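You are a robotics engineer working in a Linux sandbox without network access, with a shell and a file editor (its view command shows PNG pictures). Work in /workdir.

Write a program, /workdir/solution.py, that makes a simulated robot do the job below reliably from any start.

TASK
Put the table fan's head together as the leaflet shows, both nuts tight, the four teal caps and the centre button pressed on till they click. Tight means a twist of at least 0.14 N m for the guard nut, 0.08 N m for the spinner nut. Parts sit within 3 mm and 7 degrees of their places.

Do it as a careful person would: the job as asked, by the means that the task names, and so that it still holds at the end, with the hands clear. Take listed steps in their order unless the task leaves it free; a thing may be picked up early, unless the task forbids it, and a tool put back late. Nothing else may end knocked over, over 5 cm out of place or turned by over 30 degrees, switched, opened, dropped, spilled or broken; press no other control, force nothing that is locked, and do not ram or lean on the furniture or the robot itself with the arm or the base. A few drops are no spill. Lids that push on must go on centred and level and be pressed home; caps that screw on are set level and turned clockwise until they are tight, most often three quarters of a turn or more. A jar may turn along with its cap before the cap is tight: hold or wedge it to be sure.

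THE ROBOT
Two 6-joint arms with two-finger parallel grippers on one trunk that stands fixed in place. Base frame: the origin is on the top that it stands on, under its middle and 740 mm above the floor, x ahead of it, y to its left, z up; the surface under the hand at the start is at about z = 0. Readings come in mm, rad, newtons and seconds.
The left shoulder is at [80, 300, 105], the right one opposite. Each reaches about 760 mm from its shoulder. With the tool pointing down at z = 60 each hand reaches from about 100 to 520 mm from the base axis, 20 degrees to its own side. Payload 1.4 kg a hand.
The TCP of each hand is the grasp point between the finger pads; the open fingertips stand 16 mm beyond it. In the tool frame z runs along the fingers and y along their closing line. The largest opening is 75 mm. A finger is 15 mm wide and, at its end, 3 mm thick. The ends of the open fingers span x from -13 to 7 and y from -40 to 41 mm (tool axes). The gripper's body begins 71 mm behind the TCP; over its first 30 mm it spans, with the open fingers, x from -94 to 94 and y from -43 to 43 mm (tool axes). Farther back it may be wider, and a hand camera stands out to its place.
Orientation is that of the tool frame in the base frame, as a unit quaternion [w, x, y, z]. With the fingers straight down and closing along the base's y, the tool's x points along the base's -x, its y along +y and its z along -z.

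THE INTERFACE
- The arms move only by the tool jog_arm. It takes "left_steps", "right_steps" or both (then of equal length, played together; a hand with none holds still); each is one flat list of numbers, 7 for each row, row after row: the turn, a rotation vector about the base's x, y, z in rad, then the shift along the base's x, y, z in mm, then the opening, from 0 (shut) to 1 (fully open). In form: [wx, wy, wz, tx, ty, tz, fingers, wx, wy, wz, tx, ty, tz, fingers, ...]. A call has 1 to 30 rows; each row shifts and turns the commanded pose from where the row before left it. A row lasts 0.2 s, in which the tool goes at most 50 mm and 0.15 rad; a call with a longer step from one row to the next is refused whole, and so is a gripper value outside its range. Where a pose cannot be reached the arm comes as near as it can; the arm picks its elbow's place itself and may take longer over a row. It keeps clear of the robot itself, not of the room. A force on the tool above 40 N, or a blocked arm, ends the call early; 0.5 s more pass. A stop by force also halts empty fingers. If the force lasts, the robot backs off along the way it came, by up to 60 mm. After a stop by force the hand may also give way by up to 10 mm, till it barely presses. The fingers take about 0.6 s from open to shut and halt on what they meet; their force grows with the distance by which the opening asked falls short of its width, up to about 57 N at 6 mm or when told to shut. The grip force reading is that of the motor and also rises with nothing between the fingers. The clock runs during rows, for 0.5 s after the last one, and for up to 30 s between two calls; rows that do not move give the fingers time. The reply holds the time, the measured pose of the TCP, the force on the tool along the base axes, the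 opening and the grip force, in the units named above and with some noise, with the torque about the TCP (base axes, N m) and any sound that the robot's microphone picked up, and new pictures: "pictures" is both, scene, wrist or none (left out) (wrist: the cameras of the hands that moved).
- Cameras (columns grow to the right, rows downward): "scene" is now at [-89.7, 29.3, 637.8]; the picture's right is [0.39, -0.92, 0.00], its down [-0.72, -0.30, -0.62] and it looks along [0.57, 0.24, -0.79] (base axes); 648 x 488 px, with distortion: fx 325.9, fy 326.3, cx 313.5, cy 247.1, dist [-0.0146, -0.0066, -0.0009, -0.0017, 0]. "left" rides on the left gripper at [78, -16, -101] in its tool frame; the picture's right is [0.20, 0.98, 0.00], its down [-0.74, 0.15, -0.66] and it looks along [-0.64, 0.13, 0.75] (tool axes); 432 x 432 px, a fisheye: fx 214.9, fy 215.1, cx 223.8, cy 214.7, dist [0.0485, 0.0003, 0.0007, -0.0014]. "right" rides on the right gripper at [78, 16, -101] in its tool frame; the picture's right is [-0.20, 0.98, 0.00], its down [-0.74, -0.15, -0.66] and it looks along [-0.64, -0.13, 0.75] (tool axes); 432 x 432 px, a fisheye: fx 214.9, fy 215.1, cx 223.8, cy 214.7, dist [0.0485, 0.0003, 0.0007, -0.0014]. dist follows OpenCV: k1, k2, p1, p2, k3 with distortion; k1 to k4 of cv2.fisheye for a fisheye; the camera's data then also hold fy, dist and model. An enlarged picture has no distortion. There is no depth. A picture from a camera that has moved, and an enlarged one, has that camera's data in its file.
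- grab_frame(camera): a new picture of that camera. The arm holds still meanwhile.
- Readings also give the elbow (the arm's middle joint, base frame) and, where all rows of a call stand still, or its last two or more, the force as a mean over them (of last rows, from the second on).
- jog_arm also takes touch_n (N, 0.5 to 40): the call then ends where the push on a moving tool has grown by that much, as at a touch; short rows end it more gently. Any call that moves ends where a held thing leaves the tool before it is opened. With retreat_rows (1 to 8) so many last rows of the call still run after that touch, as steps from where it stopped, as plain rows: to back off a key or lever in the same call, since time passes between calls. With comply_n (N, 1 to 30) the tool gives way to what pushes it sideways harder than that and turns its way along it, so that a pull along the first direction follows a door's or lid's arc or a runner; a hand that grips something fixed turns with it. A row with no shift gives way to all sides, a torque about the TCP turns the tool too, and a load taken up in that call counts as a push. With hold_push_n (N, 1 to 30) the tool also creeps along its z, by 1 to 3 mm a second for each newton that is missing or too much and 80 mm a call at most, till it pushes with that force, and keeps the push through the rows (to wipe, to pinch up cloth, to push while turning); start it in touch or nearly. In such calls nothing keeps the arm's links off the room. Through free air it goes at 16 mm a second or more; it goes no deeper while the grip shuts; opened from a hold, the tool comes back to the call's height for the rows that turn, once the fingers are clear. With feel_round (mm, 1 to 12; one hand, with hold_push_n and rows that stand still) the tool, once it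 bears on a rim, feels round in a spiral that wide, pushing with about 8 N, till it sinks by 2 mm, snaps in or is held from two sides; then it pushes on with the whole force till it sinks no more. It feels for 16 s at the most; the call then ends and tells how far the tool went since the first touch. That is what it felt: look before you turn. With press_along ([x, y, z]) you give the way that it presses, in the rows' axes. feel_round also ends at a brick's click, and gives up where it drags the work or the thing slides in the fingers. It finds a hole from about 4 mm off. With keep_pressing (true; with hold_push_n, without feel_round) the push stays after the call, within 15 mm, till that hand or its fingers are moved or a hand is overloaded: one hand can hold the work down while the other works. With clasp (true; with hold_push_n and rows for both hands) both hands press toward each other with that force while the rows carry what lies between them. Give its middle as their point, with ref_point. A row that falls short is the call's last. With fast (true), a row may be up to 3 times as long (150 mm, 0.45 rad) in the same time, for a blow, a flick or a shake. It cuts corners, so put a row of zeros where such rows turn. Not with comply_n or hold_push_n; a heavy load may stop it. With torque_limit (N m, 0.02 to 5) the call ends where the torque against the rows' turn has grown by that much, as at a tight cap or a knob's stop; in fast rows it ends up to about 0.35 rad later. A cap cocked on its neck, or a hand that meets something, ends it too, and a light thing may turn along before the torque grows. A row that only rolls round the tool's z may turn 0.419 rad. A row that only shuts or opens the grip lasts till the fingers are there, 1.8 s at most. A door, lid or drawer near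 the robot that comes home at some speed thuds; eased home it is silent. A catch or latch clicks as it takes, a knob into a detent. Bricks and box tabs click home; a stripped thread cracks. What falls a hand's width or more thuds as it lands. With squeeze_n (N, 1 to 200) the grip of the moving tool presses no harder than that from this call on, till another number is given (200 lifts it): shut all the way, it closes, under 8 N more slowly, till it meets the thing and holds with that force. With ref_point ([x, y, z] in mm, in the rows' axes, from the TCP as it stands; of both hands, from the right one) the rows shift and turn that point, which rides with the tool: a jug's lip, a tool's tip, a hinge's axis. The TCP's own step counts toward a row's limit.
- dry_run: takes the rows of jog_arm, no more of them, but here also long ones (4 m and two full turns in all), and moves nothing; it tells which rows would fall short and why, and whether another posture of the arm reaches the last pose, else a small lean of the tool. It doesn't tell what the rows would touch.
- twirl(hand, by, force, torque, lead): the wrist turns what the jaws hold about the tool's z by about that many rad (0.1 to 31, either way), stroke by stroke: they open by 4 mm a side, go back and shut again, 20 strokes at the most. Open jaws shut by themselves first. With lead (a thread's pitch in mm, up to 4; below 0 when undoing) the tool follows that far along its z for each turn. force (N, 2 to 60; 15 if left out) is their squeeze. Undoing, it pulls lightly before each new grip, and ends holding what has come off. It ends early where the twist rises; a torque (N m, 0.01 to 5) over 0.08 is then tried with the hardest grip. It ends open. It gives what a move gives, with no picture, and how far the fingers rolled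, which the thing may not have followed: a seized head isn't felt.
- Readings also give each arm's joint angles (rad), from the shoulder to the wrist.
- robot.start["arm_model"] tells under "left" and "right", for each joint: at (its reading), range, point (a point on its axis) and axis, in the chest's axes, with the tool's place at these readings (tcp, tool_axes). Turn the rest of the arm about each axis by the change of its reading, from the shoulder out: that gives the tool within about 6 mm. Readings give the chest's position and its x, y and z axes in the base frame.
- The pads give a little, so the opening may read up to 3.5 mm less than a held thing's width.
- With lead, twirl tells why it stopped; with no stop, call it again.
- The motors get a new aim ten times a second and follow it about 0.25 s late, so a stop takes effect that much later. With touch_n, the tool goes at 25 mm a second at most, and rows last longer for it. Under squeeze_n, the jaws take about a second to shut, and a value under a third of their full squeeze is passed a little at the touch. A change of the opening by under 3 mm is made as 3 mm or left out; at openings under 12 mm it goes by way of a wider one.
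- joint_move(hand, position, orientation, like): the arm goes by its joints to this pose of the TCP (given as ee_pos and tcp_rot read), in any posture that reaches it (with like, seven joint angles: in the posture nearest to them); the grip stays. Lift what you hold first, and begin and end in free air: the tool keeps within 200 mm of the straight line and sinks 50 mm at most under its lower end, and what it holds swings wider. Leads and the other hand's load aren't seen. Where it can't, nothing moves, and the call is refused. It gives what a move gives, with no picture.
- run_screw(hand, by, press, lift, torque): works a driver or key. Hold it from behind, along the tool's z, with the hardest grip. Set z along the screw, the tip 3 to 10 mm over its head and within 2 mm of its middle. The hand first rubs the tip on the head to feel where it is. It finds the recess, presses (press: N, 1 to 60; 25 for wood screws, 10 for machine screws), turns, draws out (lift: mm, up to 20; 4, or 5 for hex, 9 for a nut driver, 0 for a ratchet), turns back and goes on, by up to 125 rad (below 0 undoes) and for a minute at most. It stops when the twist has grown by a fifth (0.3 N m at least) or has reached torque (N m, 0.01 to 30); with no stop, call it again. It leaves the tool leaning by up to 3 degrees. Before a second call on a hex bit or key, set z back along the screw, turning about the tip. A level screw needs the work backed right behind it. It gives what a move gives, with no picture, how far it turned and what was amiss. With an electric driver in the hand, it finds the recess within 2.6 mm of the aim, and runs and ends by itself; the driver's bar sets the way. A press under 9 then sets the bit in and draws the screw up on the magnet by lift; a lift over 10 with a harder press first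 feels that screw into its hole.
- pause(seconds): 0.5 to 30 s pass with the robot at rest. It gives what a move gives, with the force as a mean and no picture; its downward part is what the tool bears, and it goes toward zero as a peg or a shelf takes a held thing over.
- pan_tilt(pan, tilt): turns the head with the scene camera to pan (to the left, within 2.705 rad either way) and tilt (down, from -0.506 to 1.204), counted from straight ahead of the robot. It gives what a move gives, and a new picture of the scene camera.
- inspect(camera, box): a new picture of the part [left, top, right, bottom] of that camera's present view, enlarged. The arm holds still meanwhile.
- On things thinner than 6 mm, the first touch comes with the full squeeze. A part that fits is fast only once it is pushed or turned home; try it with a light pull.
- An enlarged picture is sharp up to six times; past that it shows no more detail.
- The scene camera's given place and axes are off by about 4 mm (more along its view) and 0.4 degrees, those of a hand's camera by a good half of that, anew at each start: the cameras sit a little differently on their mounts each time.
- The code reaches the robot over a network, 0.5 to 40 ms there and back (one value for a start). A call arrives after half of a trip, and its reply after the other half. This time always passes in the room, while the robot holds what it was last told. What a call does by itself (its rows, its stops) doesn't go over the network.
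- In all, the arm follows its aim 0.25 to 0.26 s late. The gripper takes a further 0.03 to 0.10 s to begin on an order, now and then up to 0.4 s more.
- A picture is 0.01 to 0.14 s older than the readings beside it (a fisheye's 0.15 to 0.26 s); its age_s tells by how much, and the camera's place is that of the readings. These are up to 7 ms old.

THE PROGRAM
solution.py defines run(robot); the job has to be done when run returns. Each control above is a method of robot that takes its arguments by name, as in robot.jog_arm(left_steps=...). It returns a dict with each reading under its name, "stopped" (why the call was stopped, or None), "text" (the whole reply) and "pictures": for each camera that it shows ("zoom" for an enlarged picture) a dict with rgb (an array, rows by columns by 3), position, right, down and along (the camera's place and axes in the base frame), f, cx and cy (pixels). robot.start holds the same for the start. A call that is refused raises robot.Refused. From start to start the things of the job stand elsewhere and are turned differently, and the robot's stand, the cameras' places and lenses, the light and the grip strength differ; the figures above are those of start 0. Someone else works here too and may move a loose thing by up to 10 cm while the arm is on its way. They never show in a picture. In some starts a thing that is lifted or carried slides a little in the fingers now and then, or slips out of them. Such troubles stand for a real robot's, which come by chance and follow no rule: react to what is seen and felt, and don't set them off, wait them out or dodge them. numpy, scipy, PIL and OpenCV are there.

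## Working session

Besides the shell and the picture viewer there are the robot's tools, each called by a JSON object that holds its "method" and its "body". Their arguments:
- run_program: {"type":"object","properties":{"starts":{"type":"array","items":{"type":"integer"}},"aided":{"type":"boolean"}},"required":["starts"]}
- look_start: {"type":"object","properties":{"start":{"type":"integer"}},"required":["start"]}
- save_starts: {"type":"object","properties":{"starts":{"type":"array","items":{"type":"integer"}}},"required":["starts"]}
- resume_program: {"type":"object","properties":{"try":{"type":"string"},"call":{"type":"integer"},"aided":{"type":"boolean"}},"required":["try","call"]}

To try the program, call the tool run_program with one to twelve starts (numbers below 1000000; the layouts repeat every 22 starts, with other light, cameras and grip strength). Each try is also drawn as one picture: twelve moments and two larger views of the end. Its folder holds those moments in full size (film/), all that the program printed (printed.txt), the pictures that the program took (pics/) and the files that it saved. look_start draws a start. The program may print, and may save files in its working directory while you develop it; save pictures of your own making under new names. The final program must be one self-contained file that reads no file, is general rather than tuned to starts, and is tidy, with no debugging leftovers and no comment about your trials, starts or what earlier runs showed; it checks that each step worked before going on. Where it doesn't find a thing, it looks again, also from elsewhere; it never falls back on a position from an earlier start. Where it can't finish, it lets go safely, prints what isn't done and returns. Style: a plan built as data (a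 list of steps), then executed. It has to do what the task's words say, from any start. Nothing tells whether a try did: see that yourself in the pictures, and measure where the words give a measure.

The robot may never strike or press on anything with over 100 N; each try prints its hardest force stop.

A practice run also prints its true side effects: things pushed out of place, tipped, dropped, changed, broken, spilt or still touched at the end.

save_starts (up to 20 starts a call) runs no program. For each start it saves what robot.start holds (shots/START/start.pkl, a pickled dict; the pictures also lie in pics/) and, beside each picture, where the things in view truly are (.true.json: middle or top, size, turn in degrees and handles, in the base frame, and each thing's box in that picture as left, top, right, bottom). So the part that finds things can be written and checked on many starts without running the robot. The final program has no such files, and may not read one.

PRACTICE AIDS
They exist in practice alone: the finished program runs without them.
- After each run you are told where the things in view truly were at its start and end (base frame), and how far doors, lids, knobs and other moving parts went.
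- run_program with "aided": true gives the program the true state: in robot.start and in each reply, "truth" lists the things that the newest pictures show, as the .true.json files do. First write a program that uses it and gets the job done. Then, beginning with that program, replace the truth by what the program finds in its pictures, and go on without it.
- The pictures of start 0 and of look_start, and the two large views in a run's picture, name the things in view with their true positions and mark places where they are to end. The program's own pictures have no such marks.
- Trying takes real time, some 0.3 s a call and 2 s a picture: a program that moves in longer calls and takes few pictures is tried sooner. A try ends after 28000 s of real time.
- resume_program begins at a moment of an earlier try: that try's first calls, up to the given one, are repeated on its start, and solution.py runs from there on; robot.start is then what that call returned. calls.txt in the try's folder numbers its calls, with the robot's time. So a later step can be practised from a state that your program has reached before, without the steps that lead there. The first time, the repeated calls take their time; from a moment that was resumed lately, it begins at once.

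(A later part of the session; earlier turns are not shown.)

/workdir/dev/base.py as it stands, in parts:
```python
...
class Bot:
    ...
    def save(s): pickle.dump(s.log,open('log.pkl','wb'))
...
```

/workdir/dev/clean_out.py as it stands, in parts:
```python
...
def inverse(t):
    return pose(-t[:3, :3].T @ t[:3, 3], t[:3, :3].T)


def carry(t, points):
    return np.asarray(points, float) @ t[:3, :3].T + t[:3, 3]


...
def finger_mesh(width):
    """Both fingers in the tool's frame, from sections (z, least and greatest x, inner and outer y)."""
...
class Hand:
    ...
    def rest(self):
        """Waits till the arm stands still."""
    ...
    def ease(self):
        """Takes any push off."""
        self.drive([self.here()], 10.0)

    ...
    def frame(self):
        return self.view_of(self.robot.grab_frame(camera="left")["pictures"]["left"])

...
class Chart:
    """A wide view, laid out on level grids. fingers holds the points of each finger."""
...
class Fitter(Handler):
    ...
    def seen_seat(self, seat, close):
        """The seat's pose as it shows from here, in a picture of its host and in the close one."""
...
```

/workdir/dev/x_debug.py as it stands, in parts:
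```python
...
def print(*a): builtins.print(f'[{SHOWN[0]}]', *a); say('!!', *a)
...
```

```bash
cd /workdir/dev && sed -n 2195,2252p clean_out.py; echo ------; sed -n 1352,1372p clean_out.py; echo -----; cat clean.py; grep -n "as trouble" -A2 clean_out.py
```

```text
def preparation(fitter):
    return [
        ("find the housing", fitter.find_housing),
        ("learn the arm's errors", fitter.calibrate),
        ("find the parts", fitter.survey),
        ("clear the way for the guards", fitter.clear_the_way),
        ("free the rear guard", fitter.uncover),
    ]


def assembly(fitter):
    """The leaflet's steps, each as its name, its action and that action's arguments."""
    housing = fitter.housing
    rear, guard_nut, spacer, propeller, spinner, front, button = (
        fitter.all_of(kind)[0] for kind in (REAR_GUARD, GUARD_NUT, SPACER, PROPELLER, SPINNER_NUT, FRONT_GUARD, BUTTON))
    collar = Seat(housing, 65 * UP, [(50, 3.0), (12, 0.6)], rest=6.0, swing=45)
    shaft_end = Seat(housing, 107 * UP, [(8, 0.6)], rest=6.4, swing=45)
    return [
        ("put the rear guard on", fitter.slip_on, rear,
         Seat(housing, REAR_GUARD_FOOT * UP, [(53, 2.5), (15, 1.2), (2.5, 0.4)], push=1.0, turns=QUARTERS)),
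        ("start the guard nut", fitter.start_thread, guard_nut, collar),
        ("tighten the guard nut", fitter.screw, guard_nut, collar, GUARD_NUT_TWIST),
        ("put the spacer on", fitter.slip_on, spacer, Seat(housing, 77 * UP, [(38, 0.6)])),
        ("put the propeller on", fitter.slip_on, propeller, Seat(housing, 87 * UP, [(28, 0.6)])),
        ("start the spinner nut", fitter.start_thread, spinner, shaft_end),
        ("tighten the spinner nut", fitter.screw, spinner, shaft_end, SPINNER_NUT_TWIST),
        ("put the front guard on", fitter.close_cage, front,
         Seat(rear, FRONT_GUARD_FOOT * UP, [(14, 0.6)], push=1.5, turns=QUARTERS)),
        *[(f"press cap {number} on", fitter.snap_cap_on, Seat(rear, PIN_PLACES[pin] + 37 * UP, [(11, 0.6)], rest=1.4), 18)
          for number, pin in enumerate((3, 0, 2, 1), 1)],
        ("press the centre button on", fitter.snap_on, button,
         Seat(rear, (FRONT_GUARD_FOOT + 36.6) * UP, [(5.4, 0.6)], rest=1.4), 22, (10.0, 10.6)),
    ]


def execute(fitter, steps, tries=6):
    """Does the steps in their order, each one again where it goes wrong; gives the names of those that are not done."""
    for number, (name, action, *arguments) in enumerate(steps):
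        for attempt in range(tries):
            try:
                if attempt:
                    fitter.recover()
                action(*arguments)
                break
            except (Trouble, fitter.robot.Refused) as trouble:
                print(f"{name}: {trouble}")
        else:
            return [step[0] for step in steps[number:]]
    return []


def run(robot):
    fitter = Fitter(robot)
    undone = execute(fitter, preparation(fitter))
    undone = undone + ["put the head together"] if undone else execute(fitter, assembly(fitter))
    undone += execute(fitter, [("take the hand clear", fitter.withdraw)])
    print("Not done: " + "; ".join(undone) if undone else "The fan's head is put together.")
------
        return [part for part in self.parts if part.kind is kind]

    def charts(self, lookouts):
        """A chart from each lookout (distance from the arm's base, bearing in degrees) that the hand can get to."""
        hand = self.hand
        for distance, bearing in lookouts:
            distance = np.clip(distance, 170, 490)
            height = np.interp(distance, (170, 200, 340, 490), (150, 168, 168, 175))
            lean = np.interp(distance, (170, 200, 340, 490), (5, 10, 10, 30))
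            point = np.r_[self.arm.pivots[0, :2], height] + distance * heading(bearing * DEG)
            hand.opening = 0.0
            try:
                self.travel(gripping(point, bearing * DEG, lean * DEG))
            except Trouble as trouble:
                continue
            chart = Chart(hand.frame(), carry(hand.at, finger_mesh(hand.width).points).reshape(2, -1, 3))
            yield chart

    def find_housing(self):
        for chart in self.charts([(300, -15)] + LOOKOUTS + SPARE_LOOKOUTS):
            for _, place in chart.spots(HOUSING, 3):
-----
import glob,re,ast,collections
src=''.join(open(f).read() for f in sorted(glob.glob('/workdir/dev/[a-n]_*.py')))
out=[]
for l in src.split('\n'):
    if re.match(r'\s*((if|for) [^:]*(\[[^\]]*\][^:]*)*: )?(show|say|state|begin)\(',l): continue
    out.append(l)
s='\n'.join(out)
s=s.replace("screens, fresh = self.screens(part), not view.edge_maps","screens = self.screens(part)")
s=re.sub(r'\n{4,}','\n\n\n',s)
s=re.sub(r'([^\n])\n\n?(# -{20})',r'\1\n\n\n\2',s)
s=re.sub(r'(# -{20,} .*)\n\n(class |def )',r'\1\n\n\2',s)
t=ast.parse(s)
assert not re.search(r'\b(show|say|state|begin)\(|K6',s)
open('/workdir/dev/clean_out.py','w').write(s)
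names=collections.Counter(re.findall(r'[A-Za-z_]\w*',s))
print('once:',[n for n in {x.name for x in ast.walk(t) if isinstance(x,(ast.FunctionDef,ast.ClassDef))}|{x.id for x in ast.walk(t) if isinstance(x,ast.Name) and isinstance(x.ctx,ast.Store)}|{x.attr for x in ast.walk(t) if isinstance(x,ast.Attribute) and isinstance(x.ctx,ast.Store)} if names[n]<2])
for f in ast.walk(t):
    if isinstance(f,ast.FunctionDef):
        st={x.id for x in ast.walk(f) if isinstance(x,ast.Name) and isinstance(x.ctx,ast.Store)}|{a.arg for a in f.args.args}
        ld={x.id for x in ast.walk(f) if isinstance(x,ast.Name) and isinstance(x.ctx,ast.Load)}
        if st-ld-{'_','self'}: print('unused',f.name,st-ld-{'_','self'})
at={x.attr for x in ast.walk(t) if isinstance(x,ast.Attribute) and isinstance(x.ctx,ast.Store)}-{x.attr for x in ast.walk(t) if isinstance(x,ast.Attribute) and isinstance(x.ctx,ast.Load)}
print('attrs never read',at)
L=s.split('\n'); print(len(L),'lines; longest',sorted(map(len,L))[-8:], 'over 140:',sum(len(l)>140 for l in L),'over 120:',sum(len(l)>120 for l in L))
1365:            except Trouble as trouble:
1366-                continue
1367-            chart = Chart(hand.frame(), carry(hand.at, finger_mesh(hand.width).points).reshape(2, -1, 3))
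--
1402:            except Trouble as trouble:
1403-                continue
1404-            fingers_found = fingers_found or self.find_fingers()
--
2239:            except (Trouble, fitter.robot.Refused) as trouble:
2240-                print(f"{name}: {trouble}")
2241-        else:
```

```bash
cd /workdir/dev && python - <<'E'
s=open('clean.py').read()
s=s.replace('''s=re.sub(r'\\n{4,}',''','''s=s.replace("except Trouble as trouble:\\n                continue","except Trouble:\\n                continue")
s=s.replace("chart = Chart(hand.frame(), carry(hand.at, finger_mesh(hand.width).points).reshape(2, -1, 3))\\n            yield chart","yield Chart(hand.frame(), carry(hand.at, finger_mesh(hand.width).points).reshape(2, -1, 3))")
s=s.replace("there = inverse(self.seen_seat(seat, view)) @ fit.at\\n        return there","return inverse(self.seen_seat(seat, view)) @ fit.at")
s=s.replace("        hand.rest()\\n        self.hand.ease()\\n","        hand.rest()\\n        hand.ease()\\n")
s=re.sub(r'\\n{4,}',''',1)
open('clean.py','w').write(s)
E
cp clean_out.py /tmp/prev.py; python clean.py; diff /tmp/prev.py clean_out.py; python -m pyflakes clean_out.py 2>&1 | head; 
python - <<'E'
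import ast,builtins,symtable
s=open('/workdir/dev/clean_out.py').read()
t=ast.parse(s)
# assigned-then-immediately-returned/yielded and undefined globals
for n in ast.walk(t):
    for f in ('body','orelse'):
        b=getattr(n,f,None)
        if isinstance(b,list):
            for a,c in zip(b,b[1:]):
                if isinstance(a,ast.Assign) and isinstance(a.targets[0],ast.Name):
                    v=c.value if isinstance(c,ast.Return) else (c.value.value if isinstance(c,ast.Expr) and isinstance(c.value,ast.Yield) else None)
                    if isinstance(v,ast.Name) and v.id==a.targets[0].id: print('ret',a.lineno)
top=symtable.symtable(s,'x','exec')
G={x.get_name() for x in top.get_symbols() if x.is_assigned() or x.is_imported() or x.is_namespace()}
def walk(tb):
    for x in tb.get_symbols():
        if x.is_global() and x.is_referenced() and x.get_name() not in G and not hasattr(builtins,x.get_name()): print('undefined',tb.get_name(),x.get_name())
    for c in tb.get_children(): walk(c)
walk(top)
E
grep -n "print(\|open(\|truth" clean_out.py; cp clean_out.py ../solution.py; cd ..; python -c "import solution"
```

```text
once: ['__len__']
attrs never read set()
2250 lines; longest [124, 124, 125, 125, 125, 125, 125, 125] over 140: 0 over 120: 38
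1365c1365
<             except Trouble as trouble:
---
>             except Trouble:
1367,1368c1367
<             chart = Chart(hand.frame(), carry(hand.at, finger_mesh(hand.width).points).reshape(2, -1, 3))
<             yield chart
---
>             yield Chart(hand.frame(), carry(hand.at, finger_mesh(hand.width).points).reshape(2, -1, 3))
1402c1401
<             except Trouble as trouble:
---
>             except Trouble:
1990,1991c1989
<         there = inverse(self.seen_seat(seat, view)) @ fit.at
<         return there
---
>         return inverse(self.seen_seat(seat, view)) @ fit.at
2171c2169
<         self.hand.ease()
---
>         hand.ease()
python3.13: No module named pyflakes
2238:                print(f"{name}: {trouble}")
2249:    print("Not done: " + "; ".join(undone) if undone else "The fan's head is put together.")
```

{"method": "run_program", "body": {"starts": [220,221,222,223,224,225,226,227,228,229,230,231]}}

```text
start 220: the program ran to its end; ended at 1280 s after 858 calls; force stops 0; side effects: none; picture: runs/068_start220/film.png
truly, at the start (base frame, mm): rear guard middle [775.0, 83.0, 35.0], turned -180.0 degrees; shaft spacer middle [535.0, 260.0, 24.0], turned -180.0 degrees; fan propeller middle [642.0, 231.0, 21.0], turned 180.0 degrees; front guard middle [221.0, 73.0, 32.0], turned 77.0 degrees; guard nut middle [490.0, 205.0, 17.0], turned 180.0 degrees; spinner nut middle [357.0, 158.0, 20.0], turned -179.0 degrees; guard cap middle [386.0, 199.0, 18.0], turned -38.0 degrees; guard cap middle [357.0, 261.0, 18.0], turned -67.0 degrees; guard cap middle [420.0, 123.0, 18.0], turned 45.0 degrees; guard cap middle [345.0, 224.0, 18.0], turned 142.0 degrees; centre button middle [228.0, 245.0, 18.0], turned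 93.0 degrees; fan head leaflet middle [500.0, -171.0, 133.0], turned 177.0 degrees; fan job board middle [510.0, 145.0, 21.0], turned 180.0 degrees; fan housing middle [510.0, 100.0, 69.0], turned 180.0 degrees
truly, at the end (base frame, mm): rear guard middle [510.0, 100.0, 97.0], turned -178.0 degrees; fan propeller middle [508.0, 104.0, 108.0], turned 166.0 degrees; front guard middle [511.0, 100.0, 128.0], turned 92.0 degrees; guard nut middle [510.0, 100.0, 82.0], turned 91.0 degrees; spinner nut middle [510.0, 100.0, 127.0], turned -130.0 degrees; guard cap middle [448.0, 33.0, 117.0], turned -99.0 degrees; guard cap middle [572.0, 167.0, 117.0], turned -82.0 degrees; guard cap middle [577.0, 38.0, 117.0], turned 88.0 degrees; guard cap middle [443.0, 161.0, 117.0], turned 114.0 degrees; centre button middle [511.0, 100.0, 150.0], turned 134.0 degrees; fan head leaflet middle [500.0, -171.0, 133.0], turned 177.0 degrees; fan job board middle [510.0, 145.0, 21.0], turned 180.0 degrees; fan housing middle [510.0, 100.0, 69.0], turned -180.0 degrees
The fan's head is put together.

start 221: the program ran to its end; ended at 1241 s after 813 calls; force stops 0; side effects: none; picture: runs/068_start221/film.png
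truly, at the start (base frame, mm): rear guard middle [775.0, 83.0, 35.0], turned 180.0 degrees; shaft spacer middle [535.0, 260.0, 24.0], turned -180.0 degrees; fan propeller middle [642.0, 231.0, 21.0], turned 180.0 degrees; front guard middle [169.0, 112.0, 32.0], turned -5.0 degrees; guard nut middle [522.0, 202.0, 17.0], turned 27.0 degrees; spinner nut middle [305.0, 200.0, 20.0], turned -125.0 degrees; guard cap middle [470.0, 265.0, 18.0], turned 180.0 degrees; guard cap middle [414.0, 138.0, 18.0], turned 44.0 degrees; guard cap middle [371.0, 122.0, 18.0], turned -102.0 degrees; guard cap middle [303.0, 265.0, 18.0], turned 44.0 degrees; centre button middle [227.0, 258.0, 18.0], turned -55.0 degrees; fan head leaflet middle [467.0, -166.0, 133.0], turned 178.0 degrees; fan job board middle [510.0, 145.0, 21.0], turned 180.0 degrees; fan housing middle [510.0, 100.0, 69.0], turned 180.0 degrees
truly, at the end (base frame, mm): rear guard middle [510.0, 100.0, 97.0], turned -178.0 degrees; fan propeller middle [508.0, 105.0, 108.0], turned 164.0 degrees; front guard middle [510.0, 100.0, 128.0], turned 2.0 degrees; guard nut middle [510.0, 100.0, 82.0], turned -60.0 degrees; spinner nut middle [510.0, 100.0, 127.0], turned -81.0 degrees; guard cap middle [444.0, 162.0, 117.0], turned 143.0 degrees; guard cap middle [577.0, 37.0, 117.0], turned 85.0 degrees; guard cap middle [573.0, 166.0, 117.0], turned -98.0 degrees; guard cap middle [448.0, 34.0, 117.0], turned -28.0 degrees; centre button middle [510.0, 100.0, 150.0], turned -108.0 degrees; fan head leaflet middle [467.0, -166.0, 133.0], turned 178.0 degrees; fan job board middle [510.0, 145.0, 21.0], turned 180.0 degrees; fan housing middle [510.0, 100.0, 69.0], turned 180.0 degrees
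The fan's head is put together.

start 222: the program ran to its end; ended at 1315 s after 890 calls; force stops 0; side effects: none; picture: runs/068_start222/film.png
truly, at the start (base frame, mm): rear guard middle [775.0, 83.0, 35.0], turned 180.0 degrees; shaft spacer middle [535.0, 260.0, 24.0], turned -180.0 degrees; fan propeller middle [641.0, 278.0, 21.0], turned 159.0 degrees; front guard middle [260.0, 83.0, 32.0], turned 180.0 degrees; guard nut middle [476.0, 197.0, 17.0], turned 100.0 degrees; spinner nut middle [403.0, 124.0, 20.0], turned 87.0 degrees; guard cap middle [323.0, 265.0, 18.0], turned -54.0 degrees; guard cap middle [473.0, 275.0, 18.0], turned 95.0 degrees; guard cap middle [356.0, 242.0, 18.0], turned 107.0 degrees; guard cap middle [316.0, 203.0, 18.0], turned -9.0 degrees; centre button middle [234.0, 271.0, 18.0], turned 124.0 degrees; fan head leaflet middle [439.0, -161.0, 133.0], turned -174.0 degrees; fan job board middle [510.0, 145.0, 21.0], turned 180.0 degrees; fan housing middle [510.0, 100.0, 69.0], turned 180.0 degrees
truly, at the end (base frame, mm): rear guard middle [510.0, 100.0, 97.0], turned -177.0 degrees; fan propeller middle [508.0, 105.0, 108.0], turned 160.0 degrees; front guard middle [510.0, 100.0, 128.0], turned -177.0 degrees; guard nut middle [510.0, 100.0, 82.0], turned 97.0 degrees; spinner nut middle [510.0, 100.0, 127.0], turned 135.0 degrees; guard cap middle [577.0, 38.0, 117.0], turned -38.0 degrees; guard cap middle [449.0, 32.0, 117.0], turned 24.0 degrees; guard cap middle [571.0, 167.0, 117.0], turned 87.0 degrees; guard cap middle [443.0, 161.0, 117.0], turned -32.0 degrees; centre button middle [510.0, 100.0, 150.0], turned 79.0 degrees; fan head leaflet middle [439.0, -161.0, 133.0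], turned -174.0 degrees; fan job board middle [510.0, 145.0, 21.0], turned 180.0 degrees; fan housing middle [510.0, 100.0, 69.0], turned -179.0 degrees
clear the way for the guards: a pose is out of reach
The fan's head is put together.

start 223: the program ran to its end; ended at 1266 s after 853 calls; force stops 0; side effects: none; picture: runs/068_start223/film.png
truly, at the start (base frame, mm): rear guard middle [775.0, 83.0, 35.0], turned -180.0 degrees; shaft spacer middle [535.0, 260.0, 24.0], turned -180.0 degrees; fan propeller middle [705.0, 248.0, 21.0], turned 97.0 degrees; front guard middle [260.0, 83.0, 32.0], turned 180.0 degrees; guard nut middle [490.0, 205.0, 17.0], turned 180.0 degrees; spinner nut middle [380.0, 224.0, 20.0], turned -39.0 degrees; guard cap middle [410.0, 266.0, 18.0], turned 156.0 degrees; guard cap middle [499.0, 266.0, 18.0], turned -74.0 degrees; guard cap middle [422.0, 215.0, 18.0], turned 1.0 degrees; guard cap middle [448.0, 269.0, 18.0], turned -170.0 degrees; centre button middle [281.0, 213.0, 18.0], turned -64.0 degrees; fan head leaflet middle [446.0, -151.0, 133.0], turned 177.0 degrees; fan job board middle [510.0, 145.0, 21.0], turned -180.0 degrees; fan housing middle [510.0, 100.0, 69.0], turned -180.0 degrees
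truly, at the end (base frame, mm): rear guard middle [510.0, 100.0, 97.0], turned -179.0 degrees; shaft spacer middle [510.0, 100.0, 93.0], turned 162.0 degrees; fan propeller middle [515.0, 102.0, 108.0], turned 80.0 degrees; front guard middle [510.0, 100.0, 128.0], turned -178.0 degrees; guard nut middle [510.0, 100.0, 82.0], turned 94.0 degrees; spinner nut middle [510.0, 100.0, 127.0], turned -4.0 degrees; guard cap middle [447.0, 34.0, 117.0], turned 173.0 degrees; guard cap middle [576.0, 37.0, 117.0], turned -66.0 degrees; guard cap middle [444.0, 163.0, 117.0], turned -11.0 degrees; guard cap middle [573.0, 166.0, 117.0], turned 164.0 degrees; centre button middle [510.0, 100.0, 150.0], turned -67.0 degrees; fan head leaflet middle [446.0, -151.0, 133.0], turned 177.0 degrees; fan job board middle [510.0, 145.0, 21.0], turned 180.0 degrees; fan housing middle [510.0, 100.0, 69.0], turned 180.0 degrees
The fan's head is put together.

start 224: the program ran to its end; ended at 1210 s after 783 calls; force stops 0; side effects: none; picture: runs/068_start224/film.png
truly, at the start (base frame, mm): rear guard middle [775.0, 83.0, 35.0], turned 180.0 degrees; shaft spacer middle [535.0, 260.0, 24.0], turned -180.0 degrees; fan propeller middle [701.0, 275.0, 21.0], turned 123.0 degrees; front guard middle [192.0, 43.0, 32.0], turned 2.0 degrees; guard nut middle [490.0, 205.0, 17.0], turned -180.0 degrees; spinner nut middle [369.0, 193.0, 20.0], turned -85.0 degrees; guard cap middle [382.0, 152.0, 18.0], turned -175.0 degrees; guard cap middle [294.0, 192.0, 18.0], turned 151.0 degrees; guard cap middle [362.0, 100.0, 18.0], turned -174.0 degrees; guard cap middle [415.0, 249.0, 18.0], turned 83.0 degrees; centre button middle [243.0, 199.0, 18.0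], turned -177.0 degrees; fan head leaflet middle [548.0, -165.0, 133.0], turned 173.0 degrees; fan job board middle [510.0, 145.0, 21.0], turned 180.0 degrees; fan housing middle [510.0, 100.0, 69.0], turned -180.0 degrees
truly, at the end (base frame, mm): rear guard middle [510.0, 99.0, 97.0], turned -178.0 degrees; shaft spacer middle [510.0, 100.0, 93.0], turned 162.0 degrees; fan propeller middle [514.0, 104.0, 108.0], turned 102.0 degrees; front guard middle [510.0, 99.0, 128.0], turned 2.0 degrees; guard nut middle [510.0, 99.0, 82.0], turned 101.0 degrees; spinner nut middle [510.0, 99.0, 127.0], turned -44.0 degrees; guard cap middle [444.0, 162.0, 117.0], turned 152.0 degrees; guard cap middle [573.0, 166.0, 117.0], turned 153.0 degrees; guard cap middle [448.0, 33.0, 117.0], turned 140.0 degrees; guard cap middle [577.0, 37.0, 117.0], turned 111.0 degrees; centre button middle [510.0, 99.0, 150.0], turned 162.0 degrees; fan head leaflet middle [548.0, -165.0, 133.0], turned 173.0 degrees; fan job board middle [510.0, 145.0, 21.0], turned 180.0 degrees; fan housing middle [510.0, 99.0, 69.0], turned 180.0 degrees
The fan's head is put together.

start 225: the program ran to its end; ended at 1158 s after 782 calls; force stops 0; side effects: none; picture: runs/068_start225/film.png
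truly, at the start (base frame, mm): rear guard middle [712.0, 89.0, 35.0], turned 179.0 degrees; shaft spacer middle [535.0, 260.0, 24.0], turned -180.0 degrees; fan propeller middle [695.0, 271.0, 21.0], turned -173.0 degrees; front guard middle [260.0, 83.0, 32.0], turned 180.0 degrees; guard nut middle [480.0, 187.0, 17.0], turned 0.0 degrees; spinner nut middle [298.0, 217.0, 20.0], turned -146.0 degrees; guard cap middle [372.0, 121.0, 18.0], turned -14.0 degrees; guard cap middle [346.0, 200.0, 18.0], turned -147.0 degrees; guard cap middle [340.0, 252.0, 18.0], turned -87.0 degrees; guard cap middle [410.0, 120.0, 18.0], turned -166.0 degrees; centre button middle [184.0, 255.0, 18.0], turned -156.0 degrees; fan job board middle [510.0, 145.0, 21.0], turned -180.0 degrees; fan head leaflet middle [556.0, -154.0, 133.0], turned 178.0 degrees; fan housing middle [510.0, 100.0, 69.0], turned -180.0 degrees
truly, at the end (base frame, mm): rear guard middle [510.0, 100.0, 97.0], turned -178.0 degrees; fan propeller middle [507.0, 104.0, 108.0], turned 170.0 degrees; front guard middle [510.0, 100.0, 128.0], turned -178.0 degrees; guard nut middle [510.0, 100.0, 82.0], turned -34.0 degrees; spinner nut middle [510.0, 100.0, 127.0], turned -119.0 degrees; guard cap middle [572.0, 166.0, 117.0], turned -12.0 degrees; guard cap middle [444.0, 162.0, 117.0], turned -174.0 degrees; guard cap middle [448.0, 33.0, 117.0], turned -88.0 degrees; guard cap middle [577.0, 38.0, 117.0], turned -128.0 degrees; centre button middle [510.0, 100.0, 150.0], turned 125.0 degrees; fan head leaflet middle [556.0, -154.0, 133.0], turned 178.0 degrees; fan job board middle [510.0, 145.0, 21.0], turned 180.0 degrees; fan housing middle [510.0, 100.0, 69.0], turned -180.0 degrees
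The fan's head is put together.

start 226: the program ran to its end; ended at 1347 s after 982 calls; force stops 0; side effects: none; picture: runs/068_start226/film.png
truly, at the start (base frame, mm): rear guard middle [775.0, 83.0, 35.0], turned 180.0 degrees; shaft spacer middle [535.0, 260.0, 24.0], turned -180.0 degrees; fan propeller middle [749.0, 266.0, 21.0], turned 60.0 degrees; front guard middle [169.0, 121.0, 32.0], turned 90.0 degrees; guard nut middle [514.0, 201.0, 17.0], turned 144.0 degrees; spinner nut middle [365.0, 194.0, 20.0], turned 163.0 degrees; guard cap middle [308.0, 152.0, 18.0], turned 106.0 degrees; guard cap middle [357.0, 124.0, 18.0], turned 21.0 degrees; guard cap middle [297.0, 255.0, 18.0], turned -133.0 degrees; guard cap middle [340.0, 265.0, 18.0], turned 111.0 degrees; centre button middle [230.0, 237.0, 18.0], turned 171.0 degrees; fan head leaflet middle [464.0, -172.0, 133.0], turned -177.0 degrees; fan job board middle [510.0, 145.0, 21.0], turned -180.0 degrees; fan housing middle [510.0, 100.0, 69.0], turned -180.0 degrees
truly, at the end (base frame, mm): rear guard middle [510.0, 100.0, 97.0], turned -177.0 degrees; fan propeller middle [505.0, 99.0, 108.0], turned -122.0 degrees; front guard middle [510.0, 101.0, 128.0], turned 93.0 degrees; guard nut middle [510.0, 100.0, 82.0], turned 59.0 degrees; spinner nut middle [510.0, 100.0, 127.0], turned -155.0 degrees; guard cap middle [308.0, 152.0, 18.0], turned 106.0 degrees; guard cap middle [578.0, 39.0, 118.0], turned 0.0 degrees; guard cap middle [297.0, 255.0, 18.0], turned -133.0 degrees; guard cap middle [340.0, 265.0, 18.0], turned 111.0 degrees; centre button middle [230.0, 237.0, 18.0], turned 171.0 degrees; fan head leaflet middle [464.0, -172.0, 133.0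], turned -177.0 degrees; fan job board middle [510.0, 145.0, 21.0], turned 180.0 degrees; fan housing middle [510.0, 100.0, 69.0], turned -179.0 degrees
press cap 1 on: the cap is not between the fingers
press cap 1 on: the cap is not to be seen
press cap 1 on: no way to get at the cap
press cap 1 on: no way to get at the cap
press cap 1 on: no way to get at the cap
press cap 1 on: no way to get at the cap
Not done: press cap 1 on; press cap 2 on; press cap 3 on; press cap 4 on; press the centre button on

start 227: the program ran to its end; ended at 1226 s after 809 calls; force stops 0; side effects: none; picture: runs/068_start227/film.png
truly, at the start (base frame, mm): rear guard middle [719.0, 65.0, 35.0], turned 177.0 degrees; shaft spacer middle [535.0, 260.0, 24.0], turned -180.0 degrees; fan propeller middle [706.0, 267.0, 21.0], turned 98.0 degrees; front guard middle [240.0, 100.0, 32.0], turned 96.0 degrees; guard nut middle [527.0, 200.0, 17.0], turned -105.0 degrees; spinner nut middle [439.0, 224.0, 20.0], turned 45.0 degrees; guard cap middle [384.0, 165.0, 18.0], turned 158.0 degrees; guard cap middle [337.0, 262.0, 18.0], turned 127.0 degrees; guard cap middle [369.0, 102.0, 18.0], turned 175.0 degrees; guard cap middle [423.0, 128.0, 18.0], turned -38.0 degrees; centre button middle [238.0, 290.0, 18.0], turned -128.0 degrees; fan head leaflet middle [410.0, -165.0, 133.0], turned 176.0 degrees; fan job board middle [510.0, 145.0, 21.0], turned -180.0 degrees; fan housing middle [510.0, 100.0, 69.0], turned -180.0 degrees
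truly, at the end (base frame, mm): rear guard middle [510.0, 100.0, 97.0], turned -178.0 degrees; shaft spacer middle [511.0, 100.0, 93.0], turned 163.0 degrees; fan propeller middle [515.0, 103.0, 108.0], turned 82.0 degrees; front guard middle [510.0, 100.0, 128.0], turned 92.0 degrees; guard nut middle [510.0, 100.0, 82.0], turned 166.0 degrees; spinner nut middle [510.0, 100.0, 127.0], turned 124.0 degrees; guard cap middle [577.0, 38.0, 117.0], turned -169.0 degrees; guard cap middle [448.0, 33.0, 117.0], turned 48.0 degrees; guard cap middle [444.0, 162.0, 117.0], turned 151.0 degrees; guard cap middle [572.0, 167.0, 117.0], turned -32.0 degrees; centre button middle [510.0, 100.0, 150.0], turned -104.0 degrees; fan head leaflet middle [410.0, -165.0, 133.0], turned 176.0 degrees; fan job board middle [510.0, 145.0, 21.0], turned 180.0 degrees; fan housing middle [510.0, 100.0, 69.0], turned -180.0 degrees
The fan's head is put together.

start 228: the program ran to its end; ended at 1424 s after 962 calls; force stops 0; side effects: none; picture: runs/068_start228/film.png
truly, at the start (base frame, mm): rear guard middle [677.0, 70.0, 35.0], turned 79.0 degrees; shaft spacer middle [535.0, 260.0, 24.0], turned -180.0 degrees; fan propeller middle [638.0, 264.0, 21.0], turned -109.0 degrees; front guard middle [260.0, 83.0, 32.0], turned -180.0 degrees; guard nut middle [490.0, 205.0, 17.0], turned -180.0 degrees; spinner nut middle [440.0, 175.0, 20.0], turned 179.0 degrees; guard cap middle [294.0, 262.0, 18.0], turned 111.0 degrees; guard cap middle [405.0, 250.0, 18.0], turned 29.0 degrees; guard cap middle [341.0, 211.0, 18.0], turned 100.0 degrees; guard cap middle [377.0, 200.0, 18.0], turned 31.0 degrees; centre button middle [228.0, 256.0, 18.0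], turned -70.0 degrees; fan head leaflet middle [480.0, -165.0, 133.0], turned 180.0 degrees; fan job board middle [510.0, 145.0, 21.0], turned -180.0 degrees; fan housing middle [510.0, 100.0, 69.0], turned -180.0 degrees
truly, at the end (base frame, mm): rear guard middle [510.0, 100.0, 97.0], turned 92.0 degrees; shaft spacer middle [511.0, 100.0, 93.0], turned 0.0 degrees; fan propeller middle [505.0, 100.0, 108.0], turned -128.0 degrees; front guard middle [510.0, 100.0, 128.0], turned -178.0 degrees; guard nut middle [510.0, 100.0, 82.0], turned 87.0 degrees; spinner nut middle [510.0, 100.0, 127.0], turned -141.0 degrees; guard cap middle [448.0, 33.0, 117.0], turned 86.0 degrees; guard cap middle [577.0, 37.0, 117.0], turned 61.0 degrees; guard cap middle [444.0, 162.0, 117.0], turned 72.0 degrees; guard cap middle [573.0, 166.0, 117.0], turned 18.0 degrees; centre button middle [510.0, 100.0, 150.0], turned -109.0 degrees; fan head leaflet middle [480.0, -165.0, 133.0], turned 180.0 degrees; fan job board middle [510.0, 145.0, 21.0], turned 180.0 degrees; fan housing middle [510.0, 100.0, 69.0], turned 180.0 degrees
put the spacer on: the arm was stopped: stopped in row 15 (left hand): the held thing left the tool
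The fan's head is put together.

start 229: the program ran to its end; ended at 1297 s after 840 calls; force stops 0; side effects: none; picture: runs/068_start229/film.png
truly, at the start (base frame, mm): rear guard middle [775.0, 83.0, 35.0], turned -180.0 degrees; shaft spacer middle [535.0, 260.0, 24.0], turned -180.0 degrees; fan propeller middle [698.0, 261.0, 21.0], turned -177.0 degrees; front guard middle [195.0, 96.0, 32.0], turned -180.0 degrees; guard nut middle [490.0, 205.0, 17.0], turned -180.0 degrees; spinner nut middle [572.0, 271.0, 20.0], turned 82.0 degrees; guard cap middle [332.0, 105.0, 18.0], turned 138.0 degrees; guard cap middle [422.0, 265.0, 18.0], turned -180.0 degrees; guard cap middle [389.0, 126.0, 18.0], turned 109.0 degrees; guard cap middle [425.0, 214.0, 18.0], turned -121.0 degrees; centre button middle [228.0, 294.0, 18.0], turned -113.0 degrees; fan head leaflet middle [484.0, -181.0, 133.0], turned 175.0 degrees; fan job board middle [510.0, 145.0, 21.0], turned -180.0 degrees; fan housing middle [510.0, 100.0, 69.0], turned -180.0 degrees
truly, at the end (base frame, mm): rear guard middle [509.0, 100.0, 97.0], turned -180.0 degrees; fan propeller middle [508.0, 105.0, 108.0], turned 164.0 degrees; front guard middle [510.0, 100.0, 128.0], turned -180.0 degrees; guard nut middle [510.0, 100.0, 82.0], turned 91.0 degrees; spinner nut middle [510.0, 100.0, 127.0], turned 106.0 degrees; guard cap middle [574.0, 164.0, 117.0], turned 151.0 degrees; guard cap middle [574.0, 36.0, 117.0], turned -162.0 degrees; guard cap middle [445.0, 164.0, 117.0], turned 80.0 degrees; guard cap middle [445.0, 36.0, 117.0], turned -150.0 degrees; centre button middle [510.0, 100.0, 150.0], turned -179.0 degrees; fan head leaflet middle [484.0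, -181.0, 133.0], turned 175.0 degrees; fan job board middle [510.0, 145.0, 21.0], turned 180.0 degrees; fan housing middle [510.0, 100.0, 69.0], turned -179.0 degrees
The fan's head is put together.

start 230: the program ran to its end; ended at 1199 s after 799 calls; force stops 0; side effects: none; picture: runs/068_start230/film.png
truly, at the start (base frame, mm): rear guard middle [775.0, 83.0, 35.0], turned -180.0 degrees; shaft spacer middle [535.0, 260.0, 24.0], turned -180.0 degrees; fan propeller middle [642.0, 231.0, 21.0], turned 180.0 degrees; front guard middle [260.0, 83.0, 32.0], turned 180.0 degrees; guard nut middle [452.0, 202.0, 17.0], turned 73.0 degrees; spinner nut middle [411.0, 139.0, 20.0], turned -56.0 degrees; guard cap middle [315.0, 271.0, 18.0], turned -15.0 degrees; guard cap middle [462.0, 271.0, 18.0], turned -35.0 degrees; guard cap middle [351.0, 269.0, 18.0], turned -169.0 degrees; guard cap middle [324.0, 197.0, 18.0], turned 125.0 degrees; centre button middle [212.0, 230.0, 18.0], turned 52.0 degrees; fan head leaflet middle [509.0, -158.0, 133.0], turned 176.0 degrees; fan job board middle [510.0, 145.0, 21.0], turned 180.0 degrees; fan housing middle [510.0, 100.0, 69.0], turned 180.0 degrees
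truly, at the end (base frame, mm): rear guard middle [510.0, 100.0, 97.0], turned -178.0 degrees; fan propeller middle [508.0, 105.0, 108.0], turned 165.0 degrees; front guard middle [510.0, 100.0, 128.0], turned -178.0 degrees; guard nut middle [510.0, 100.0, 82.0], turned -7.0 degrees; spinner nut middle [510.0, 100.0, 127.0], turned -10.0 degrees; guard cap middle [577.0, 38.0, 117.0], turned -1.0 degrees; guard cap middle [448.0, 33.0, 117.0], turned -122.0 degrees; guard cap middle [572.0, 166.0, 117.0], turned 173.0 degrees; guard cap middle [444.0, 162.0, 117.0], turned 103.0 degrees; centre button middle [510.0, 100.0, 150.0], turned 8.0 degrees; fan head leaflet middle [509.0, -158.0, 133.0], turned 176.0 degrees; fan job board middle [510.0, 145.0, 21.0], turned 180.0 degrees; fan housing middle [510.0, 100.0, 69.0], turned -180.0 degrees
The fan's head is put together.

start 231: the program ran to its end; ended at 1310 s after 875 calls; force stops 0; side effects: none; picture: runs/068_start231/film.png
truly, at the start (base frame, mm): rear guard middle [775.0, 83.0, 35.0], turned 180.0 degrees; shaft spacer middle [535.0, 260.0, 24.0], turned -180.0 degrees; fan propeller middle [648.0, 269.0, 21.0], turned -46.0 degrees; front guard middle [192.0, 114.0, 32.0], turned -98.0 degrees; guard nut middle [490.0, 205.0, 17.0], turned 180.0 degrees; spinner nut middle [395.0, 148.0, 20.0], turned 75.0 degrees; guard cap middle [349.0, 181.0, 18.0], turned -100.0 degrees; guard cap middle [377.0, 246.0, 18.0], turned 19.0 degrees; guard cap middle [411.0, 98.0, 18.0], turned -95.0 degrees; guard cap middle [303.0, 246.0, 18.0], turned -177.0 degrees; centre button middle [246.0, 303.0, 18.0], turned -172.0 degrees; fan head leaflet middle [475.0, -176.0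, 133.0], turned 176.0 degrees; fan job board middle [510.0, 145.0, 21.0], turned -180.0 degrees; fan housing middle [510.0, 100.0, 69.0], turned -180.0 degrees
truly, at the end (base frame, mm): rear guard middle [510.0, 99.0, 97.0], turned -178.0 degrees; fan propeller middle [508.0, 95.0, 108.0], turned -68.0 degrees; front guard middle [511.0, 99.0, 128.0], turned -88.0 degrees; guard nut middle [510.0, 99.0, 82.0], turned 159.0 degrees; spinner nut middle [510.0, 99.0, 127.0], turned 103.0 degrees; guard cap middle [576.0, 37.0, 117.0], turned -57.0 degrees; guard cap middle [448.0, 33.0, 117.0], turned -51.0 degrees; guard cap middle [573.0, 165.0, 117.0], turned -95.0 degrees; guard cap middle [444.0, 162.0, 117.0], turned 139.0 degrees; centre button middle [511.0, 99.0, 150.0], turned -153.0 degrees; fan head leaflet middle [475.0, -176.0, 133.0], turned 176.0 degrees; fan job board middle [510.0, 145.0, 21.0], turned 180.0 degrees; fan housing middle [510.0, 99.0, 69.0], turned 180.0 degrees
The fan's head is put together.
```

```bash
cd /workdir/runs/068_start226; ls; ls pics | wc -l; wc -l calls.txt; sed -n 1,3p calls.txt | cut -c1-300; grep -n "squeeze_n" calls.txt | tail -20 | cut -c1-260
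```

```text
calls.txt
film
film.png
pics
printed.txt
solution.py
546
982 calls.txt
1 1.1 s pause
2 1.1 s grab_frame
3 1.1 s dry_run
```

```bash
cd /workdir/dev; cat x_debug.py; cat x6.py; cat dv.py; cat mk.sh
```

```text
import os, pickle, time, sys, types, glob, traceback, builtins
np.set_printoptions(formatter={'float': lambda v: f'{v:.2f}'}, linewidth=200)
K6 = np.array([1, 1, 1, 1 / DEG, 1 / DEG, 1 / DEG])
SHOWN = [0]; LOG = open('log.txt', 'w', buffering=1); T0 = time.time(); CURRENT = []
def say(*a): builtins.print(f'[{SHOWN[0]}]', *a, file=LOG)
def print(*a): builtins.print(f'[{SHOWN[0]}]', *a); say('!!', *a)
def show(view, items, name, fit=None, screens=()):
    os.makedirs('dbg', exist_ok=True); SHOWN[0] += 1
    names = {id(k.mesh): k.name for k in globals().values() if isinstance(k, Kind)}
    ref = lambda items: [(names.get(id(m), 2 * m.points[:, 1].__abs__().min()), a) for m, a in items]
    pickle.dump(dict(jpg=cv2.imencode('.jpg', view.rgb, [1, 97])[1], camera=view.camera, focal=view.focal, middle=view.middle, fisheye=view.fisheye,
                     name=name + (f' q{fit.quality:.2f} n{fit.count}' if fit else ''), items=ref(items), screens=ref(screens), truth=CURRENT[:]), open(f'dbg/{SHOWN[0]:03d}.pkl', 'wb'))
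class Counter:
    def __init__(s, robot, n=0): s.r, s.n, s.start, s.Refused = robot, n, robot.start, robot.Refused
    def __getattr__(s, k):
        f = getattr(s.r, k)
        def g(**kw):
            s.n += 1; r = f(**kw)
            if k in ('inspect', 'grab_frame'): CURRENT[:] = r.get('truth') or []
            if k in ('jog_arm', 'pause'):
                extra = [l[:110] for l in r['text'].split('\n') if l[:4] not in ('left', 'righ', 'ches', 'head', '') and l[:2] != 't:']
                if extra: say('   >>', extra)
            return r
        return g
def _module():
    m = types.ModuleType(__name__); m.__dict__.update(globals()); sys.modules[__name__] = m
class _P(pickle.Pickler):
    def persistent_id(s, o):
        if isinstance(o, Kind): return ('kind', o.name)
        if isinstance(o, Counter): return ('robot', '')
        if isinstance(o, HandBulk): return ('bulk', '')
class _U(pickle.Unpickler):
    def find_class(s, m, n):
        return globals()[n] if m in ('<run_path>', '__main__') else super().find_class(m, n)
    def persistent_load(s, p):
        return s.robot if p[0] == 'robot' else HandBulk() if p[0] == 'bulk' else {k.name: k for k in globals().values() if isinstance(k, Kind)}[p[1]]
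def begin(b, name):
    b.hand.reply = dict(t=b.hand.reply['t'], left_gripper_force=0); os.makedirs('ck', exist_ok=True)
    _module(); _P(open(f'ck/{b.robot.n}.pkl', 'wb')).dump((b, b.robot.n, name)); say('==', name, 'call', b.robot.n, f't{b.hand.reply["t"]:.0f} wall{time.time() - T0:.0f} cpu{time.process_time():.0f}')
def restore(robot, run, call):
    _module(); u = _U(open(f'/workdir/runs/{run}/ck/{call}.pkl', 'rb')); u.robot = Counter(robot)
    b, u.robot.n, name = u.load()
    for p in b.parts: p.fallen = getattr(p, 'fallen', False)
    b.arm.limits[2, 0] = 0.3; b.came_from = getattr(b, 'came_from', b.held and b.held.at)
    return b, name
def state(b, tag=''):
    h = b.hand; az, ln = stance_of(h.at)
    say(f'{tag} t{h.reply["t"]:.0f} tip', carry(h.at, TIP), f'az{az / DEG:.1f} lean{ln / DEG:.1f} w{h.width} g{h.reply["left_gripper_force"]}', 'F', h.force, 'M', h.moment)
_note = Hand.note
def _noted(s, reply): _note(s, reply); s.reply = reply
Hand.note = _noted
_run = run
def run(robot):
    try: _run(Counter(robot))
    except Exception: print(traceback.format_exc()[-700:])
    say('== end', f'wall{time.time() - T0:.0f} cpu{time.process_time():.0f}')
def resume(robot, name, call, last=None):
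    b, step = restore(robot, name, call)
    steps = preparation(b); names = [s[0] for s in steps]
    if step in names:
        if execute(b, steps[names.index(step):]): return
        step = None
    if not b.all_of(FRONT_GUARD):
        cage = b.all_of(CAGE)[0]; cage.kind = REAR_GUARD; b.parts.append(Part(FRONT_GUARD, np.eye(4))); steps = assembly(b); b.parts.pop(); cage.kind = CAGE
    else: steps = assembly(b)
    names = [s[0] for s in steps]
    print(execute(b, steps[names.index(step) if step else 0:names.index(last) + 1 if last else None]))
    if not last: execute(b, [("withdraw", b.withdraw)])

JOBS = [('064_start64', 89, 'put the rear guard on'), ('064_start86', 92, 'put the rear guard on')]
def run(robot):
    for name, call, last in JOBS:
        line = open(f'/workdir/runs/{name}/calls.txt').read().split('\n')[call - 1].split()
        if abs(float(line[1]) - robot.start['t']) < 0.3:
            try: return resume(robot, name, call, last)
            except Exception: return print(traceback.format_exc()[-900:])
    print('no job', robot.start['t'])
# usage: dv.py run cols scale numbers...   (a-b ranges allowed; run:number for others)
exec(open('/workdir/dev/tools.py').read())
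KN={k.name:k for k in list(globals().values()) if isinstance(k,Kind)}
def rv(run,n):
    d=pickle.load(open(f'/workdir/runs/{run}/dbg/{n:03d}.pkl','rb'))
    v=View(dict(rgb=cv2.imdecode(d['jpg'],1),f=d['focal'][0],fy=d['focal'][1],cx=d['middle'][0],cy=d['middle'][1],model='fisheye' if d['fisheye'] else '',dist=d['fisheye']),d['camera'])
    un=lambda L:[(KN[m].mesh if isinstance(m,str) else finger_mesh(m),a) for m,a in L]
    v.name=f'{run[4:]} {n} '+d['name']; v.items=un(d['items']); v.screens=un(d['screens']); return v
if __name__=='__main__':
    run,cols,k=sys.argv[1],int(sys.argv[2]),float(sys.argv[3]); ims=[]
    for a in sys.argv[4:]:
        if ':' in a: run,a=a.split(':')
        a=[int(x) for x in a.split('-')]
        for n in range(a[0],a[-1]+1):
            v=rv(run,n); ims.append(draw(v,v.items,k*432/max(v.size),v.screens))
    sheet(ims,cols)
#!/bin/sh
cd /workdir/dev; cat [a-n]_*.py x_debug.py "$@" > ../solution.py; python -c "import ast;ast.parse(open('/workdir/solution.py').read())"
```

```bash
cd /workdir/runs/068_start226; sed -n 560,760p calls.txt | awk '{printf "%s:%s:%s ", $1,$2,$4} END{print ""}'; ls pics | grep -v json | tail -110 | tr '\n' ' '
```

```text
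560:775.9:jog_arm 561:780.2:jog_arm 562:785.4:jog_arm 563:789.5:jog_arm 564:790.5:pause 565:791.5:pause 566:791.5:inspect 567:791.8:inspect 568:797.4:jog_arm 569:801.8:jog_arm 570:806.9:jog_arm 571:811.0:jog_arm 572:816.2:jog_arm 573:820.3:jog_arm 574:825.5:jog_arm 575:829.9:jog_arm 576:830.9:pause 577:830.9:inspect 578:831.2:inspect 579:836.8:jog_arm 580:841.0:jog_arm 581:845.9:jog_arm 582:850.0:jog_arm 583:855.4:jog_arm 584:859.5:jog_arm 585:864.6:jog_arm 586:869.0:jog_arm 587:870.0:pause 588:871.0:pause 589:871.0:inspect 590:871.3:inspect 591:876.7:jog_arm 592:880.9:jog_arm 593:886.2:jog_arm 594:890.4:jog_arm 595:895.7:jog_arm 596:899.9:jog_arm 597:905.0:jog_arm 598:909.1:jog_arm 599:910.2:pause 600:910.2:inspect 601:910.5:inspect 602:916.2:jog_arm 603:920.3:jog_arm 604:925.4:jog_arm 605:929.6:jog_arm 606:933.1:jog_arm 607:935.0:jog_arm 608:936.1:pause 609:936.1:inspect 610:936.4:inspect 611:938.4:jog_arm 612:939.5:jog_arm 613:940.6:jog_arm 614:941.7:jog_arm 615:942.9:jog_arm 616:943.8:jog_arm 617:944.5:jog_arm 618:945.8:jog_arm 619:947.6:dry_run 620:947.6:dry_run 621:950.8:jog_arm 622:951.8:pause 623:951.8:inspect 624:954.1:jog_arm 625:954.1:inspect 626:956.9:jog_arm 627:958.0:jog_arm 628:959.1:jog_arm 629:960.5:jog_arm 630:962.1:jog_arm 631:963.6:jog_arm 632:963.6:inspect 633:963.8:dry_run 634:964.1:dry_run 635:970.0:jog_arm 636:971.0:pause 637:971.1:inspect 638:971.2:inspect 639:973.8:jog_arm 640:974.9:jog_arm 641:976.8:jog_arm 642:978.5:jog_arm 643:978.6:inspect 644:978.8:inspect 645:981.6:jog_arm 646:982.9:jog_arm 647:984.0:jog_arm 648:984.1:inspect 649:984.2:inspect 650:986.2:jog_arm 651:987.3:jog_arm 652:989.1:jog_arm 653:990.2:jog_arm 654:991.7:jog_arm 655:991.7:inspect 656:991.9:inspect 657:994.1:jog_arm 658:995.6:jog_arm 659:997.2:jog_arm 660:997.2:inspect 661:997.3:inspect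 662:999.0:jog_arm 663:1000.6:jog_arm 664:1002.1:jog_arm 665:1003.6:jog_arm 666:1005.2:jog_arm 667:1006.1:jog_arm 668:1006.8:jog_arm 669:1008.1:jog_arm 670:1008.1:inspect 671:1008.4:inspect 672:1015.4:dry_run 673:1015.5:dry_run 674:1018.5:jog_arm 675:1019.5:pause 676:1019.5:inspect 677:1021.6:jog_arm 678:1021.6:inspect 679:1023.6:jog_arm 680:1024.8:jog_arm 681:1026.3:jog_arm 682:1027.6:jog_arm 683:1027.6:inspect 684:1027.8:dry_run 685:1028.2:dry_run 686:1032.9:jog_arm 687:1034.0:pause 688:1034.0:inspect 689:1034.1:inspect 690:1038.7:jog_arm 691:1040.4:jog_arm 692:1041.5:jog_arm 693:1041.6:inspect 694:1041.7:inspect 695:1045.8:jog_arm 696:1047.4:jog_arm 697:1048.9:jog_arm 698:1050.4:jog_arm 699:1052.5:jog_arm 700:1052.6:inspect 701:1052.7:inspect 702:1056.5:jog_arm 703:1059.0:jog_arm 704:1061.7:jog_arm 705:1063.5:jog_arm 706:1065.2:jog_arm 707:1067.4:jog_arm 708:1068.3:jog_arm 709:1069.3:jog_arm 710:1070.2:jog_arm 711:1070.2:inspect 712:1072.1:jog_arm 713:1073.5:jog_arm 714:1073.5:inspect 715:1075.0:jog_arm 716:1076.1:jog_arm 717:1077.2:jog_arm 718:1078.5:jog_arm 719:1079.9:jog_arm 720:1081.0:jog_arm 721:1082.1:jog_arm 722:1083.0:jog_arm 723:1086.2:jog_arm 724:1088.1:jog_arm 725:1089.8:jog_arm 726:1091.5:jog_arm 727:1093.8:jog_arm 728:1094.7:jog_arm 729:1095.6:jog_arm 730:1096.9:jog_arm 731:1096.9:inspect 732:1099.0:jog_arm 733:1101.0:jog_arm 734:1102.7:jog_arm 735:1102.7:inspect 736:1104.7:jog_arm 737:1106.2:jog_arm 738:1107.5:jog_arm 739:1108.8:jog_arm 740:1110.4:jog_arm 741:1111.7:jog_arm 742:1113.2:jog_arm 743:1114.6:jog_arm 744:1115.5:jog_arm 745:1115.5:inspect 746:1117.6:jog_arm 747:1117.7:inspect 748:1119.0:jog_arm 749:1120.2:jog_arm 750:1121.1:jog_arm 751:1121.1:inspect 752:1123.0:jog_arm 753:1124.8:jog_arm 754:1125.9:jog_arm 755:1127.0:jog_arm 756:1127.0:inspect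 757:1128.4:jog_arm 758:1129.4:pause 759:1130.5:jog_arm 760:1131.4:jog_arm 
569_zoom.png 575_zoom.png 576_zoom.png 583_zoom.png 584_zoom.png 588_zoom.png 589_zoom.png 606_zoom.png 607_zoom.png 619_zoom.png 620_zoom.png 631_zoom.png 632_zoom.png 644_zoom.png 645_zoom.png 656_zoom.png 657_zoom.png 666_zoom.png 667_zoom.png 680_zoom.png 682_zoom.png 689_zoom.png 694_zoom.png 695_zoom.png 700_zoom.png 701_zoom.png 706_zoom.png 707_zoom.png 713_zoom.png 714_zoom.png 718_zoom.png 719_zoom.png 728_zoom.png 729_zoom.png 734_zoom.png 736_zoom.png 741_zoom.png 746_zoom.png 747_zoom.png 752_zoom.png 753_zoom.png 759_zoom.png 760_zoom.png 770_zoom.png 773_zoom.png 791_zoom.png 795_zoom.png 805_zoom.png 807_zoom.png 811_zoom.png 816_zoom.png 825_left.png 826_zoom.png 830_left.png 831_zoom.png 836_left.png 837_zoom.png 843_left.png 844_zoom.png 848_left.png 849_zoom.png 854_left.png 855_zoom.png 860_left.png 861_zoom.png 866_left.png 867_zoom.png 872_left.png 876_left.png 877_zoom.png 881_left.png 882_zoom.png 886_left.png 887_zoom.png 891_left.png 892_zoom.png 896_left.png 897_zoom.png 907_left.png 908_zoom.png 909_zoom.png 913_left.png 914_zoom.png 918_left.png 919_zoom.png 923_left.png 924_zoom.png 929_left.png 930_zoom.png 934_left.png 935_zoom.png 940_left.png 941_zoom.png 945_left.png 946_zoom.png 950_left.png 955_left.png 956_zoom.png 957_zoom.png 965_left.png 966_zoom.png 975_left.png 976_zoom.png 984_left.png 985_zoom.png 986_zoom.png 990_left.png 991_zoom.png 996_left.png 997_zoom.png 
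```

```bash
cd /workdir/runs/068_start226; sed -n 760,830p calls.txt | awk '{printf "%s:%s:%s ", $1,$2,$4} END{print ""}'; python - <<'E'
from PIL import Image, ImageDraw
ns=[694,700,706,713,718,728,734,736,741,746,752,759,770,773,791,795,805,807,811,816]
S=Image.new('RGB',(5*330,4*330))
for i,n in enumerate(ns):
    im=Image.open(f'pics/{n}_zoom.png').convert('RGB'); im.thumbnail((330,330)); ImageDraw.Draw(im).text((3,3),str(n),fill=(255,0,0)); S.paste(im,(i%5*330,i//5*330))
S.save('/workdir/pics/m.png')
E
```

```text
760:1131.4:jog_arm 761:1132.8:jog_arm 762:1132.8:dry_run 763:1134.5:jog_arm 764:1135.5:pause 765:1135.5:grab_frame 766:1135.8:inspect 767:1136.5:dry_run 768:1137.8:jog_arm 769:1138.8:pause 770:1138.8:grab_frame 771:1139.0:inspect 772:1146.8:dry_run 773:1148.0:jog_arm 774:1149.0:pause 775:1150.0:pause 776:1150.0:grab_frame 777:1150.2:inspect 778:1150.7:dry_run 779:1152.7:jog_arm 780:1153.7:pause 781:1154.7:pause 782:1154.7:grab_frame 783:1154.9:inspect 784:1155.3:dry_run 785:1157.5:jog_arm 786:1158.5:pause 787:1158.5:grab_frame 788:1158.7:inspect 789:1159.6:dry_run 790:1161.3:jog_arm 791:1162.3:pause 792:1163.4:pause 793:1163.4:grab_frame 794:1163.6:inspect 795:1164.0:dry_run 796:1165.9:jog_arm 797:1166.9:pause 798:1167.9:pause 799:1167.9:grab_frame 800:1168.1:inspect 801:1168.6:dry_run 802:1170.3:jog_arm 803:1171.3:pause 804:1172.3:pause 805:1172.3:grab_frame 806:1172.5:inspect 807:1173.0:dry_run 808:1174.6:jog_arm 809:1175.6:pause 810:1176.6:pause 811:1176.6:grab_frame 812:1176.8:dry_run 813:1178.8:jog_arm 814:1179.8:pause 815:1179.8:grab_frame 816:1180.0:inspect 817:1180.9:dry_run 818:1182.4:jog_arm 819:1183.4:pause 820:1183.5:grab_frame 821:1183.6:inspect 822:1184.3:dry_run 823:1186.1:jog_arm 824:1187.1:pause 825:1187.1:grab_frame 826:1187.3:inspect 827:1187.6:dry_run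 828:1189.4:jog_arm 829:1190.4:pause 830:1190.4:grab_frame 
```

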